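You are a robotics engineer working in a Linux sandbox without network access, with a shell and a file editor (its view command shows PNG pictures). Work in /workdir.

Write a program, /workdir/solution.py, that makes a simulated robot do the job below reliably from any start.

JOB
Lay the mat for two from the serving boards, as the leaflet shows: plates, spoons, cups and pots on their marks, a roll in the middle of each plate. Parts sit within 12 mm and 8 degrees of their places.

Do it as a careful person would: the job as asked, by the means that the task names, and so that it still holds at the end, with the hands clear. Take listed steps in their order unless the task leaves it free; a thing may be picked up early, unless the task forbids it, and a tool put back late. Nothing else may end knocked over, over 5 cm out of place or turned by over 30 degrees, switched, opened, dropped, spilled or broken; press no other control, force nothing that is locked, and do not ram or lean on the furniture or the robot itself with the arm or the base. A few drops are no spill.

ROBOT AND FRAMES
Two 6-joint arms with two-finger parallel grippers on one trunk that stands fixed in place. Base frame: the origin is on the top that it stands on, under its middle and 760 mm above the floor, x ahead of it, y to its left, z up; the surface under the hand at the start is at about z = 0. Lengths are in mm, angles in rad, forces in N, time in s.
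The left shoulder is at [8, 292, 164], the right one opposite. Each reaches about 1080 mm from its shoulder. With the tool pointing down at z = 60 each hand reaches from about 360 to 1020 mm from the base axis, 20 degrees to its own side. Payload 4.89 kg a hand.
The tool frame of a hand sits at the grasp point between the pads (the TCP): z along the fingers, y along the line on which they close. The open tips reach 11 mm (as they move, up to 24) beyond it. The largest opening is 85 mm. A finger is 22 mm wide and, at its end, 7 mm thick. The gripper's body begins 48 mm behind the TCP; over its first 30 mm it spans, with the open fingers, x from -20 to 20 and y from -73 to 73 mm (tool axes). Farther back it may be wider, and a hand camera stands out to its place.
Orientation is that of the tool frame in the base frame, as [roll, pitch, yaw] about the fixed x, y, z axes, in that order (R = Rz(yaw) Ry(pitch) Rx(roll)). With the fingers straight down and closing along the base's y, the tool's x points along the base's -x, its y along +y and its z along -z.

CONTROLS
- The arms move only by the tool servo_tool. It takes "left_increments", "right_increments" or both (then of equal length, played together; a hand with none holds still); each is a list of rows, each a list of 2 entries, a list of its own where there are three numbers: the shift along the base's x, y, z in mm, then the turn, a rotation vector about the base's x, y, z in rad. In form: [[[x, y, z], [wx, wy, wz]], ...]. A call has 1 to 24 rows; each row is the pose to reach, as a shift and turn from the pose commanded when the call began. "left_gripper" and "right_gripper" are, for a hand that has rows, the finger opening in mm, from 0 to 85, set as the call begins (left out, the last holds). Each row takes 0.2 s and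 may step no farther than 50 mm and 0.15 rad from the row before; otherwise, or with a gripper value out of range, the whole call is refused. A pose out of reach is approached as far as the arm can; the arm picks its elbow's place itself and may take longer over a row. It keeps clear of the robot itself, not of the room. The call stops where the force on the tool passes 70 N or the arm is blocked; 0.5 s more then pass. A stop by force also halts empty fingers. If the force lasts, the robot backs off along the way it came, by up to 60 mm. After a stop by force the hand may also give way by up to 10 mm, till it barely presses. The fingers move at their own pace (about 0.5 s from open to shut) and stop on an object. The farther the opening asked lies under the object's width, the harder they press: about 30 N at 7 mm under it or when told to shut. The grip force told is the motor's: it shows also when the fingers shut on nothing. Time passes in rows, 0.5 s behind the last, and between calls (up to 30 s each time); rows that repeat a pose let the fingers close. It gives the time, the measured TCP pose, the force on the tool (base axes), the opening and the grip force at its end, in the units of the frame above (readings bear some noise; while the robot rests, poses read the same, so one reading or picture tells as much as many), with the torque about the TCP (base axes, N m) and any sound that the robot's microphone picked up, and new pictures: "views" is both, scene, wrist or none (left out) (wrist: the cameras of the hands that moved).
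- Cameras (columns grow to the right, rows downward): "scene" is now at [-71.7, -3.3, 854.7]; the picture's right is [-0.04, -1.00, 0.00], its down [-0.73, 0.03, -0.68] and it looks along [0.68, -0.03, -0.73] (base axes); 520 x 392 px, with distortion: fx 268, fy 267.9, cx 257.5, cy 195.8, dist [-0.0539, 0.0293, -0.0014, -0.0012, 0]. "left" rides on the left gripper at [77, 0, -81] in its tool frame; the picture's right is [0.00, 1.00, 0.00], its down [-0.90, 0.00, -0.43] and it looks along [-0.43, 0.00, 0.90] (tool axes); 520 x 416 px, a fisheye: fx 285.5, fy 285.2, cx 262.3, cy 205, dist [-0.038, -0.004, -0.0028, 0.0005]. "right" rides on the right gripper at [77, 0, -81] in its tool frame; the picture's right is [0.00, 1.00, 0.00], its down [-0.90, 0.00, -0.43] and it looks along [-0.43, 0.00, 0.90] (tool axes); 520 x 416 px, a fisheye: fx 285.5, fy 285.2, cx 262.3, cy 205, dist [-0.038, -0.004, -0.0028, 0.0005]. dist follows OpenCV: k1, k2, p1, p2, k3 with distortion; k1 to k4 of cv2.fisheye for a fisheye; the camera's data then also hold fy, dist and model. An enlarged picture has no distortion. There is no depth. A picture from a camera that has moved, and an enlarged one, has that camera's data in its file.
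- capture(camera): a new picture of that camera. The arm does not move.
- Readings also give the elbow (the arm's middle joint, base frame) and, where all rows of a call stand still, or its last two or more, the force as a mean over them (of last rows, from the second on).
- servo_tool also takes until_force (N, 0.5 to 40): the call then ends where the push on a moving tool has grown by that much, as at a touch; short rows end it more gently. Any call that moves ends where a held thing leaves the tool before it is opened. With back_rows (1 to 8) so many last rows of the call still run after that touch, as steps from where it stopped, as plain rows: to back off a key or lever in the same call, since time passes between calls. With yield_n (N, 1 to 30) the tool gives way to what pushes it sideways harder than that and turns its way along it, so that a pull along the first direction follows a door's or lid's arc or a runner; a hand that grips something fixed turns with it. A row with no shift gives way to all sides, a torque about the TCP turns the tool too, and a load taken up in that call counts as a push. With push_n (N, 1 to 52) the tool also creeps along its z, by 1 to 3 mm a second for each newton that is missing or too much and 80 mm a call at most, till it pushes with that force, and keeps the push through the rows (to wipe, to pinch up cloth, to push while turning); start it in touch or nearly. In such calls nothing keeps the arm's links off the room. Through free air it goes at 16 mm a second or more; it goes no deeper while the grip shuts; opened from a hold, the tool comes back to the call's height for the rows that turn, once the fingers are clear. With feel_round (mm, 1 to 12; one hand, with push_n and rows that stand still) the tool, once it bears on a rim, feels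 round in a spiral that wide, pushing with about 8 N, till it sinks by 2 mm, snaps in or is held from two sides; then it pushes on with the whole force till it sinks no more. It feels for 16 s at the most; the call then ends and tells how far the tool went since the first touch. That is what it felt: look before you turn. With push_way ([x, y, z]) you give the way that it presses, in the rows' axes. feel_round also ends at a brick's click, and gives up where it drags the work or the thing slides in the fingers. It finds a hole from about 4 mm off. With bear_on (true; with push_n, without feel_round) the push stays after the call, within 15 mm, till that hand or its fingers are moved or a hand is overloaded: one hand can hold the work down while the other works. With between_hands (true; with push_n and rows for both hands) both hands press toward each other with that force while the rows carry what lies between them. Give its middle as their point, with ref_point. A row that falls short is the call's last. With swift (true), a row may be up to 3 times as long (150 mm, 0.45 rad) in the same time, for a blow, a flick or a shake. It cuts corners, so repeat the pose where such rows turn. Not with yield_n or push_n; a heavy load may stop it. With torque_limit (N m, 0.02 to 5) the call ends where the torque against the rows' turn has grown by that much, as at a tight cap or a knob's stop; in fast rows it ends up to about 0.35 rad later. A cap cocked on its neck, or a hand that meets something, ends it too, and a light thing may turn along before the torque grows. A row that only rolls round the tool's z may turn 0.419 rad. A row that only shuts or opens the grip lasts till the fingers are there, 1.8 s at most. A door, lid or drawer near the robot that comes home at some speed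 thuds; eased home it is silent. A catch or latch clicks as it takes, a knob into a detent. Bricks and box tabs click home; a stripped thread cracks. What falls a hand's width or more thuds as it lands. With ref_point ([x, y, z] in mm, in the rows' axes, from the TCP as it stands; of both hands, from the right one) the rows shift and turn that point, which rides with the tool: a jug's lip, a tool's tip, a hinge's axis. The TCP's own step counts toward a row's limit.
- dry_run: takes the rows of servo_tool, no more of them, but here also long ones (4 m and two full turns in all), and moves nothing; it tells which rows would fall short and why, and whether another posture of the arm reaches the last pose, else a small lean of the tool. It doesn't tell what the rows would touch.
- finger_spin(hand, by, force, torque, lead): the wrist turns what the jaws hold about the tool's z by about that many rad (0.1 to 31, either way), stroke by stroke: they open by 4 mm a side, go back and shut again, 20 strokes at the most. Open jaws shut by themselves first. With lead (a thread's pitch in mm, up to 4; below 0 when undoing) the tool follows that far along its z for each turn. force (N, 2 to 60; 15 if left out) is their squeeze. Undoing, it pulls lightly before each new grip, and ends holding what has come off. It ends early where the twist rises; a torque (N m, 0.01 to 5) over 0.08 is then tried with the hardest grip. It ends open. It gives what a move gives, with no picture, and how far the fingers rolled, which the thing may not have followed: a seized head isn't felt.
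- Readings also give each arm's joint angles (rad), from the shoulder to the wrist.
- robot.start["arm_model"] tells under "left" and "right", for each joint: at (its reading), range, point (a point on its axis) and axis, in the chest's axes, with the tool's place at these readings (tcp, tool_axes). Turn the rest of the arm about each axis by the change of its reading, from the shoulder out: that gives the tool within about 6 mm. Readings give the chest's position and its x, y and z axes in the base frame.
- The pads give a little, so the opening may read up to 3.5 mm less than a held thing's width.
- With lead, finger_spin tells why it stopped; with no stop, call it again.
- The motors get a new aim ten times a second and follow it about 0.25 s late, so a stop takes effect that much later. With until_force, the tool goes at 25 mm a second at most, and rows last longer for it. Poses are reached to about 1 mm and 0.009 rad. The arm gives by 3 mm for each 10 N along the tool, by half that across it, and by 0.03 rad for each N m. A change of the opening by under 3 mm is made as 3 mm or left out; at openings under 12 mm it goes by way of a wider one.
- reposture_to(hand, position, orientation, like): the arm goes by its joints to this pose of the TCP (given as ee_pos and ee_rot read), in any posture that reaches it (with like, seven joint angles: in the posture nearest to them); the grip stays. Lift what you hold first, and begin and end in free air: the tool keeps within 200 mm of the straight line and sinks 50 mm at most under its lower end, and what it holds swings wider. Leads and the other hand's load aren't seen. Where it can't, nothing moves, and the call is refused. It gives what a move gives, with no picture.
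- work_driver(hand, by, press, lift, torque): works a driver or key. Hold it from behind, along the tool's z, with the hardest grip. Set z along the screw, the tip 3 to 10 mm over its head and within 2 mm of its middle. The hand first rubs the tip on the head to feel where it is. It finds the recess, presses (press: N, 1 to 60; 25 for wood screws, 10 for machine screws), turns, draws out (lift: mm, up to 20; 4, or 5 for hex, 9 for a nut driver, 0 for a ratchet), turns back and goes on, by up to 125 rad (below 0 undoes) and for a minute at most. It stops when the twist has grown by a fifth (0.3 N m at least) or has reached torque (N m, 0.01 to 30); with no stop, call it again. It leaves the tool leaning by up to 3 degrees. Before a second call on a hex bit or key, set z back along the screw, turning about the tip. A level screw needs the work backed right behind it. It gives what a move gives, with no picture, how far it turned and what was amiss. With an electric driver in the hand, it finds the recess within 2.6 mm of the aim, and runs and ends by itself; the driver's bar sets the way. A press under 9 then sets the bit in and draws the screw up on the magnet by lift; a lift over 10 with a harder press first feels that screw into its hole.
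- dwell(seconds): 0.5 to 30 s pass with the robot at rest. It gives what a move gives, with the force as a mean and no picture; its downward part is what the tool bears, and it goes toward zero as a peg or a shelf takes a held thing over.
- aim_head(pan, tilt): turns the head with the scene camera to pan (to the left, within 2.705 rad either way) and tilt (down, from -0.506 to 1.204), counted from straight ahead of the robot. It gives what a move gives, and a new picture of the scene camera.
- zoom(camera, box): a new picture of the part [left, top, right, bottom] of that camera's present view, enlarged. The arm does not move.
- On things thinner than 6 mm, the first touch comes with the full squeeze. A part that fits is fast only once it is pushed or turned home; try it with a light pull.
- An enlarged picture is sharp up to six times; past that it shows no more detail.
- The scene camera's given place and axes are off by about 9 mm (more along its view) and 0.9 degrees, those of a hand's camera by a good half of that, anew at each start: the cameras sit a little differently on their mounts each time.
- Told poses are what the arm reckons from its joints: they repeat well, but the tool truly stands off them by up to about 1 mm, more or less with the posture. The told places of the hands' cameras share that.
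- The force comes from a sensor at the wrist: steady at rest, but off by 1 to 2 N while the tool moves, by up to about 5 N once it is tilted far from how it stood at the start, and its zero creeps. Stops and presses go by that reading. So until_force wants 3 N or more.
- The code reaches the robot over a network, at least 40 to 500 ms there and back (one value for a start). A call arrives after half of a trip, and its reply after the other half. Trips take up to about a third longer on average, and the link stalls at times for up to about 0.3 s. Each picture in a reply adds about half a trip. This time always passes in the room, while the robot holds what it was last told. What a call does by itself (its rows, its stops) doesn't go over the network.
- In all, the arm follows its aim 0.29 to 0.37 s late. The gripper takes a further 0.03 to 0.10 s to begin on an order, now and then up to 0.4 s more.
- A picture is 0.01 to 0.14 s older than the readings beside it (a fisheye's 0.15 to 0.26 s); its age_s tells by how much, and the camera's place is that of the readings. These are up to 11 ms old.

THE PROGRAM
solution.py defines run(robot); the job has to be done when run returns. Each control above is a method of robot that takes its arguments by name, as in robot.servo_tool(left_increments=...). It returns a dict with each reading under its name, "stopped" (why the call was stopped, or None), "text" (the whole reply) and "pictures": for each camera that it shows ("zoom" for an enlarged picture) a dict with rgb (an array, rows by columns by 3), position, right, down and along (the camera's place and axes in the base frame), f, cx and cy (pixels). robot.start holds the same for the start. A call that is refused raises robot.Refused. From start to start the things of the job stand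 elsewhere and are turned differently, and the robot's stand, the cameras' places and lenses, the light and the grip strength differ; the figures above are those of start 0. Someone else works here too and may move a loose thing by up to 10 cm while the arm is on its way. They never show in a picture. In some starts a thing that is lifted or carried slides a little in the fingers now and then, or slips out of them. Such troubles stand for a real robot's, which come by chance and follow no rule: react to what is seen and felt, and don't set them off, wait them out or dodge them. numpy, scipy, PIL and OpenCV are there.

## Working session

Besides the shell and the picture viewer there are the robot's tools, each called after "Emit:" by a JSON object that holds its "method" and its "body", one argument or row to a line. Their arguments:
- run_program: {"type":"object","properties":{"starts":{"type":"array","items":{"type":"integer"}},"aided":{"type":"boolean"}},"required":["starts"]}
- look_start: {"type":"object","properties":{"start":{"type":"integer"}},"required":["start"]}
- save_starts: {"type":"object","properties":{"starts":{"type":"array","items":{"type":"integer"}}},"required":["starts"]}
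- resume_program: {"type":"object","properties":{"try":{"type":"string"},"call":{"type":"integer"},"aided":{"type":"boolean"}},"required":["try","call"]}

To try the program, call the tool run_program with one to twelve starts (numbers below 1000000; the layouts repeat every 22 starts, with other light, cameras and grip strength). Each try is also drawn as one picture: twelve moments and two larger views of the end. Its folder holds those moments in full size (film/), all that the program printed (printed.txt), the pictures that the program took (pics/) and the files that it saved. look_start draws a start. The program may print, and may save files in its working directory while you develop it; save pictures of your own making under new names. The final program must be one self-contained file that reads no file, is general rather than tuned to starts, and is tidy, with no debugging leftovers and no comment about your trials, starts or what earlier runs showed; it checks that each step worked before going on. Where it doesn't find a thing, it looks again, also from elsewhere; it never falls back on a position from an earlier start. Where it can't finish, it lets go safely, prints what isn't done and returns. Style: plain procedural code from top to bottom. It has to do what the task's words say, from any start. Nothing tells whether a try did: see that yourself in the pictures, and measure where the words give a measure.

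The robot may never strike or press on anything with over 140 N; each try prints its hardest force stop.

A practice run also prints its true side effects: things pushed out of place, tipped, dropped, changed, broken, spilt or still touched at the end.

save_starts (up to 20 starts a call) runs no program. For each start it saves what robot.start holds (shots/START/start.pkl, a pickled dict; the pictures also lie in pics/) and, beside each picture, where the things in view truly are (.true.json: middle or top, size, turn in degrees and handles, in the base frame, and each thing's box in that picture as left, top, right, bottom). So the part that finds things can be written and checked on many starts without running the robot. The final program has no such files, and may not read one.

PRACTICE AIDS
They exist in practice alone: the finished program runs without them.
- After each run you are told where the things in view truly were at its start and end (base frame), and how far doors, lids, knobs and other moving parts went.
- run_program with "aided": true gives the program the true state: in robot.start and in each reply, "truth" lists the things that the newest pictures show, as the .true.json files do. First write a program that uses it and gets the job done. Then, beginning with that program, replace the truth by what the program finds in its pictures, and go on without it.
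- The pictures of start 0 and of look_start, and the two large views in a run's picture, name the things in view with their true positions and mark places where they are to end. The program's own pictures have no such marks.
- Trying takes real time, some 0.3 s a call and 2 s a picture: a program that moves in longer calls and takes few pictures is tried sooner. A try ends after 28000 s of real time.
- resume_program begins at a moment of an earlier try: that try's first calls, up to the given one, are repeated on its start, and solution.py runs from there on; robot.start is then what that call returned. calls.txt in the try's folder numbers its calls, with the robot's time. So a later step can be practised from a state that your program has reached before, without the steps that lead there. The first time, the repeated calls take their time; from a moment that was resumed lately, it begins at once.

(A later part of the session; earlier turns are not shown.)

View /workdir/v/ends.png

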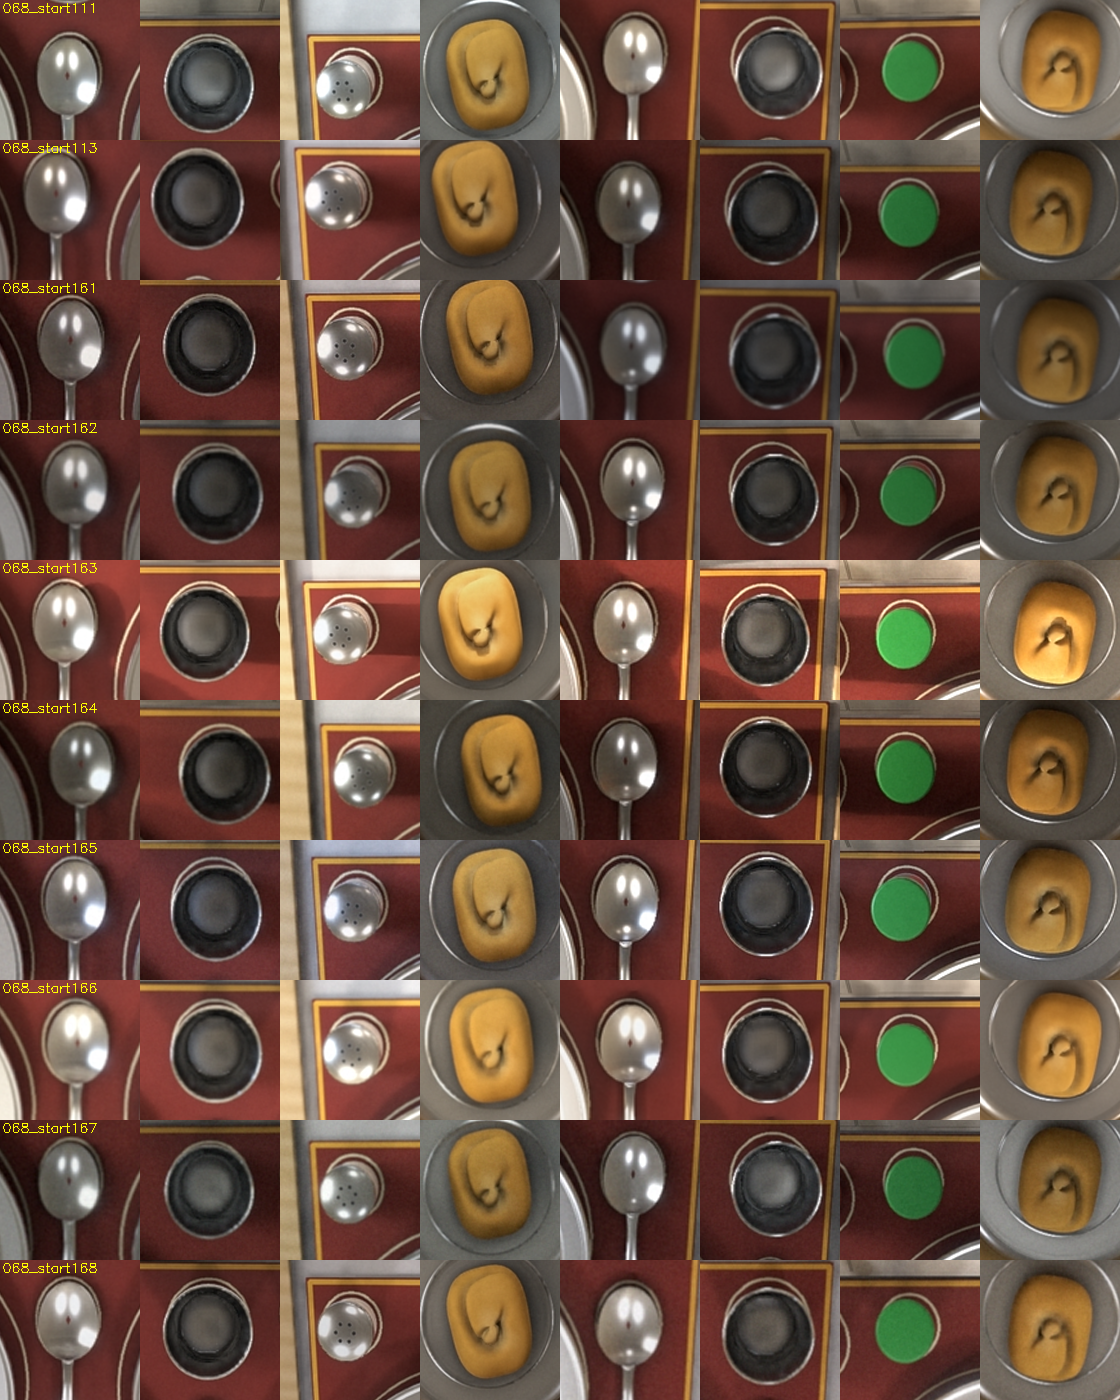

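View /workdir/runs/068_start111/film.png

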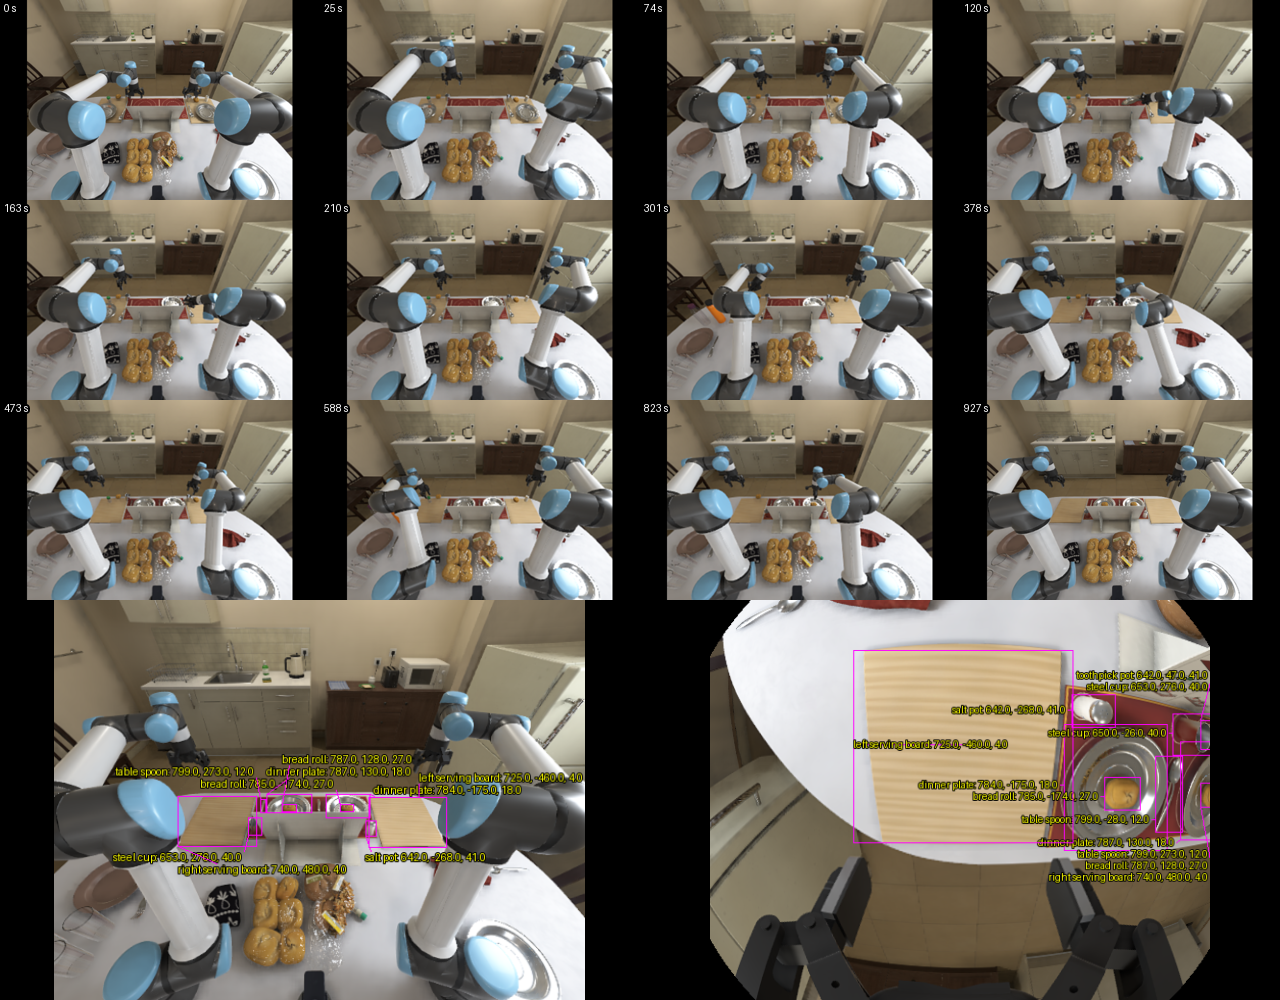

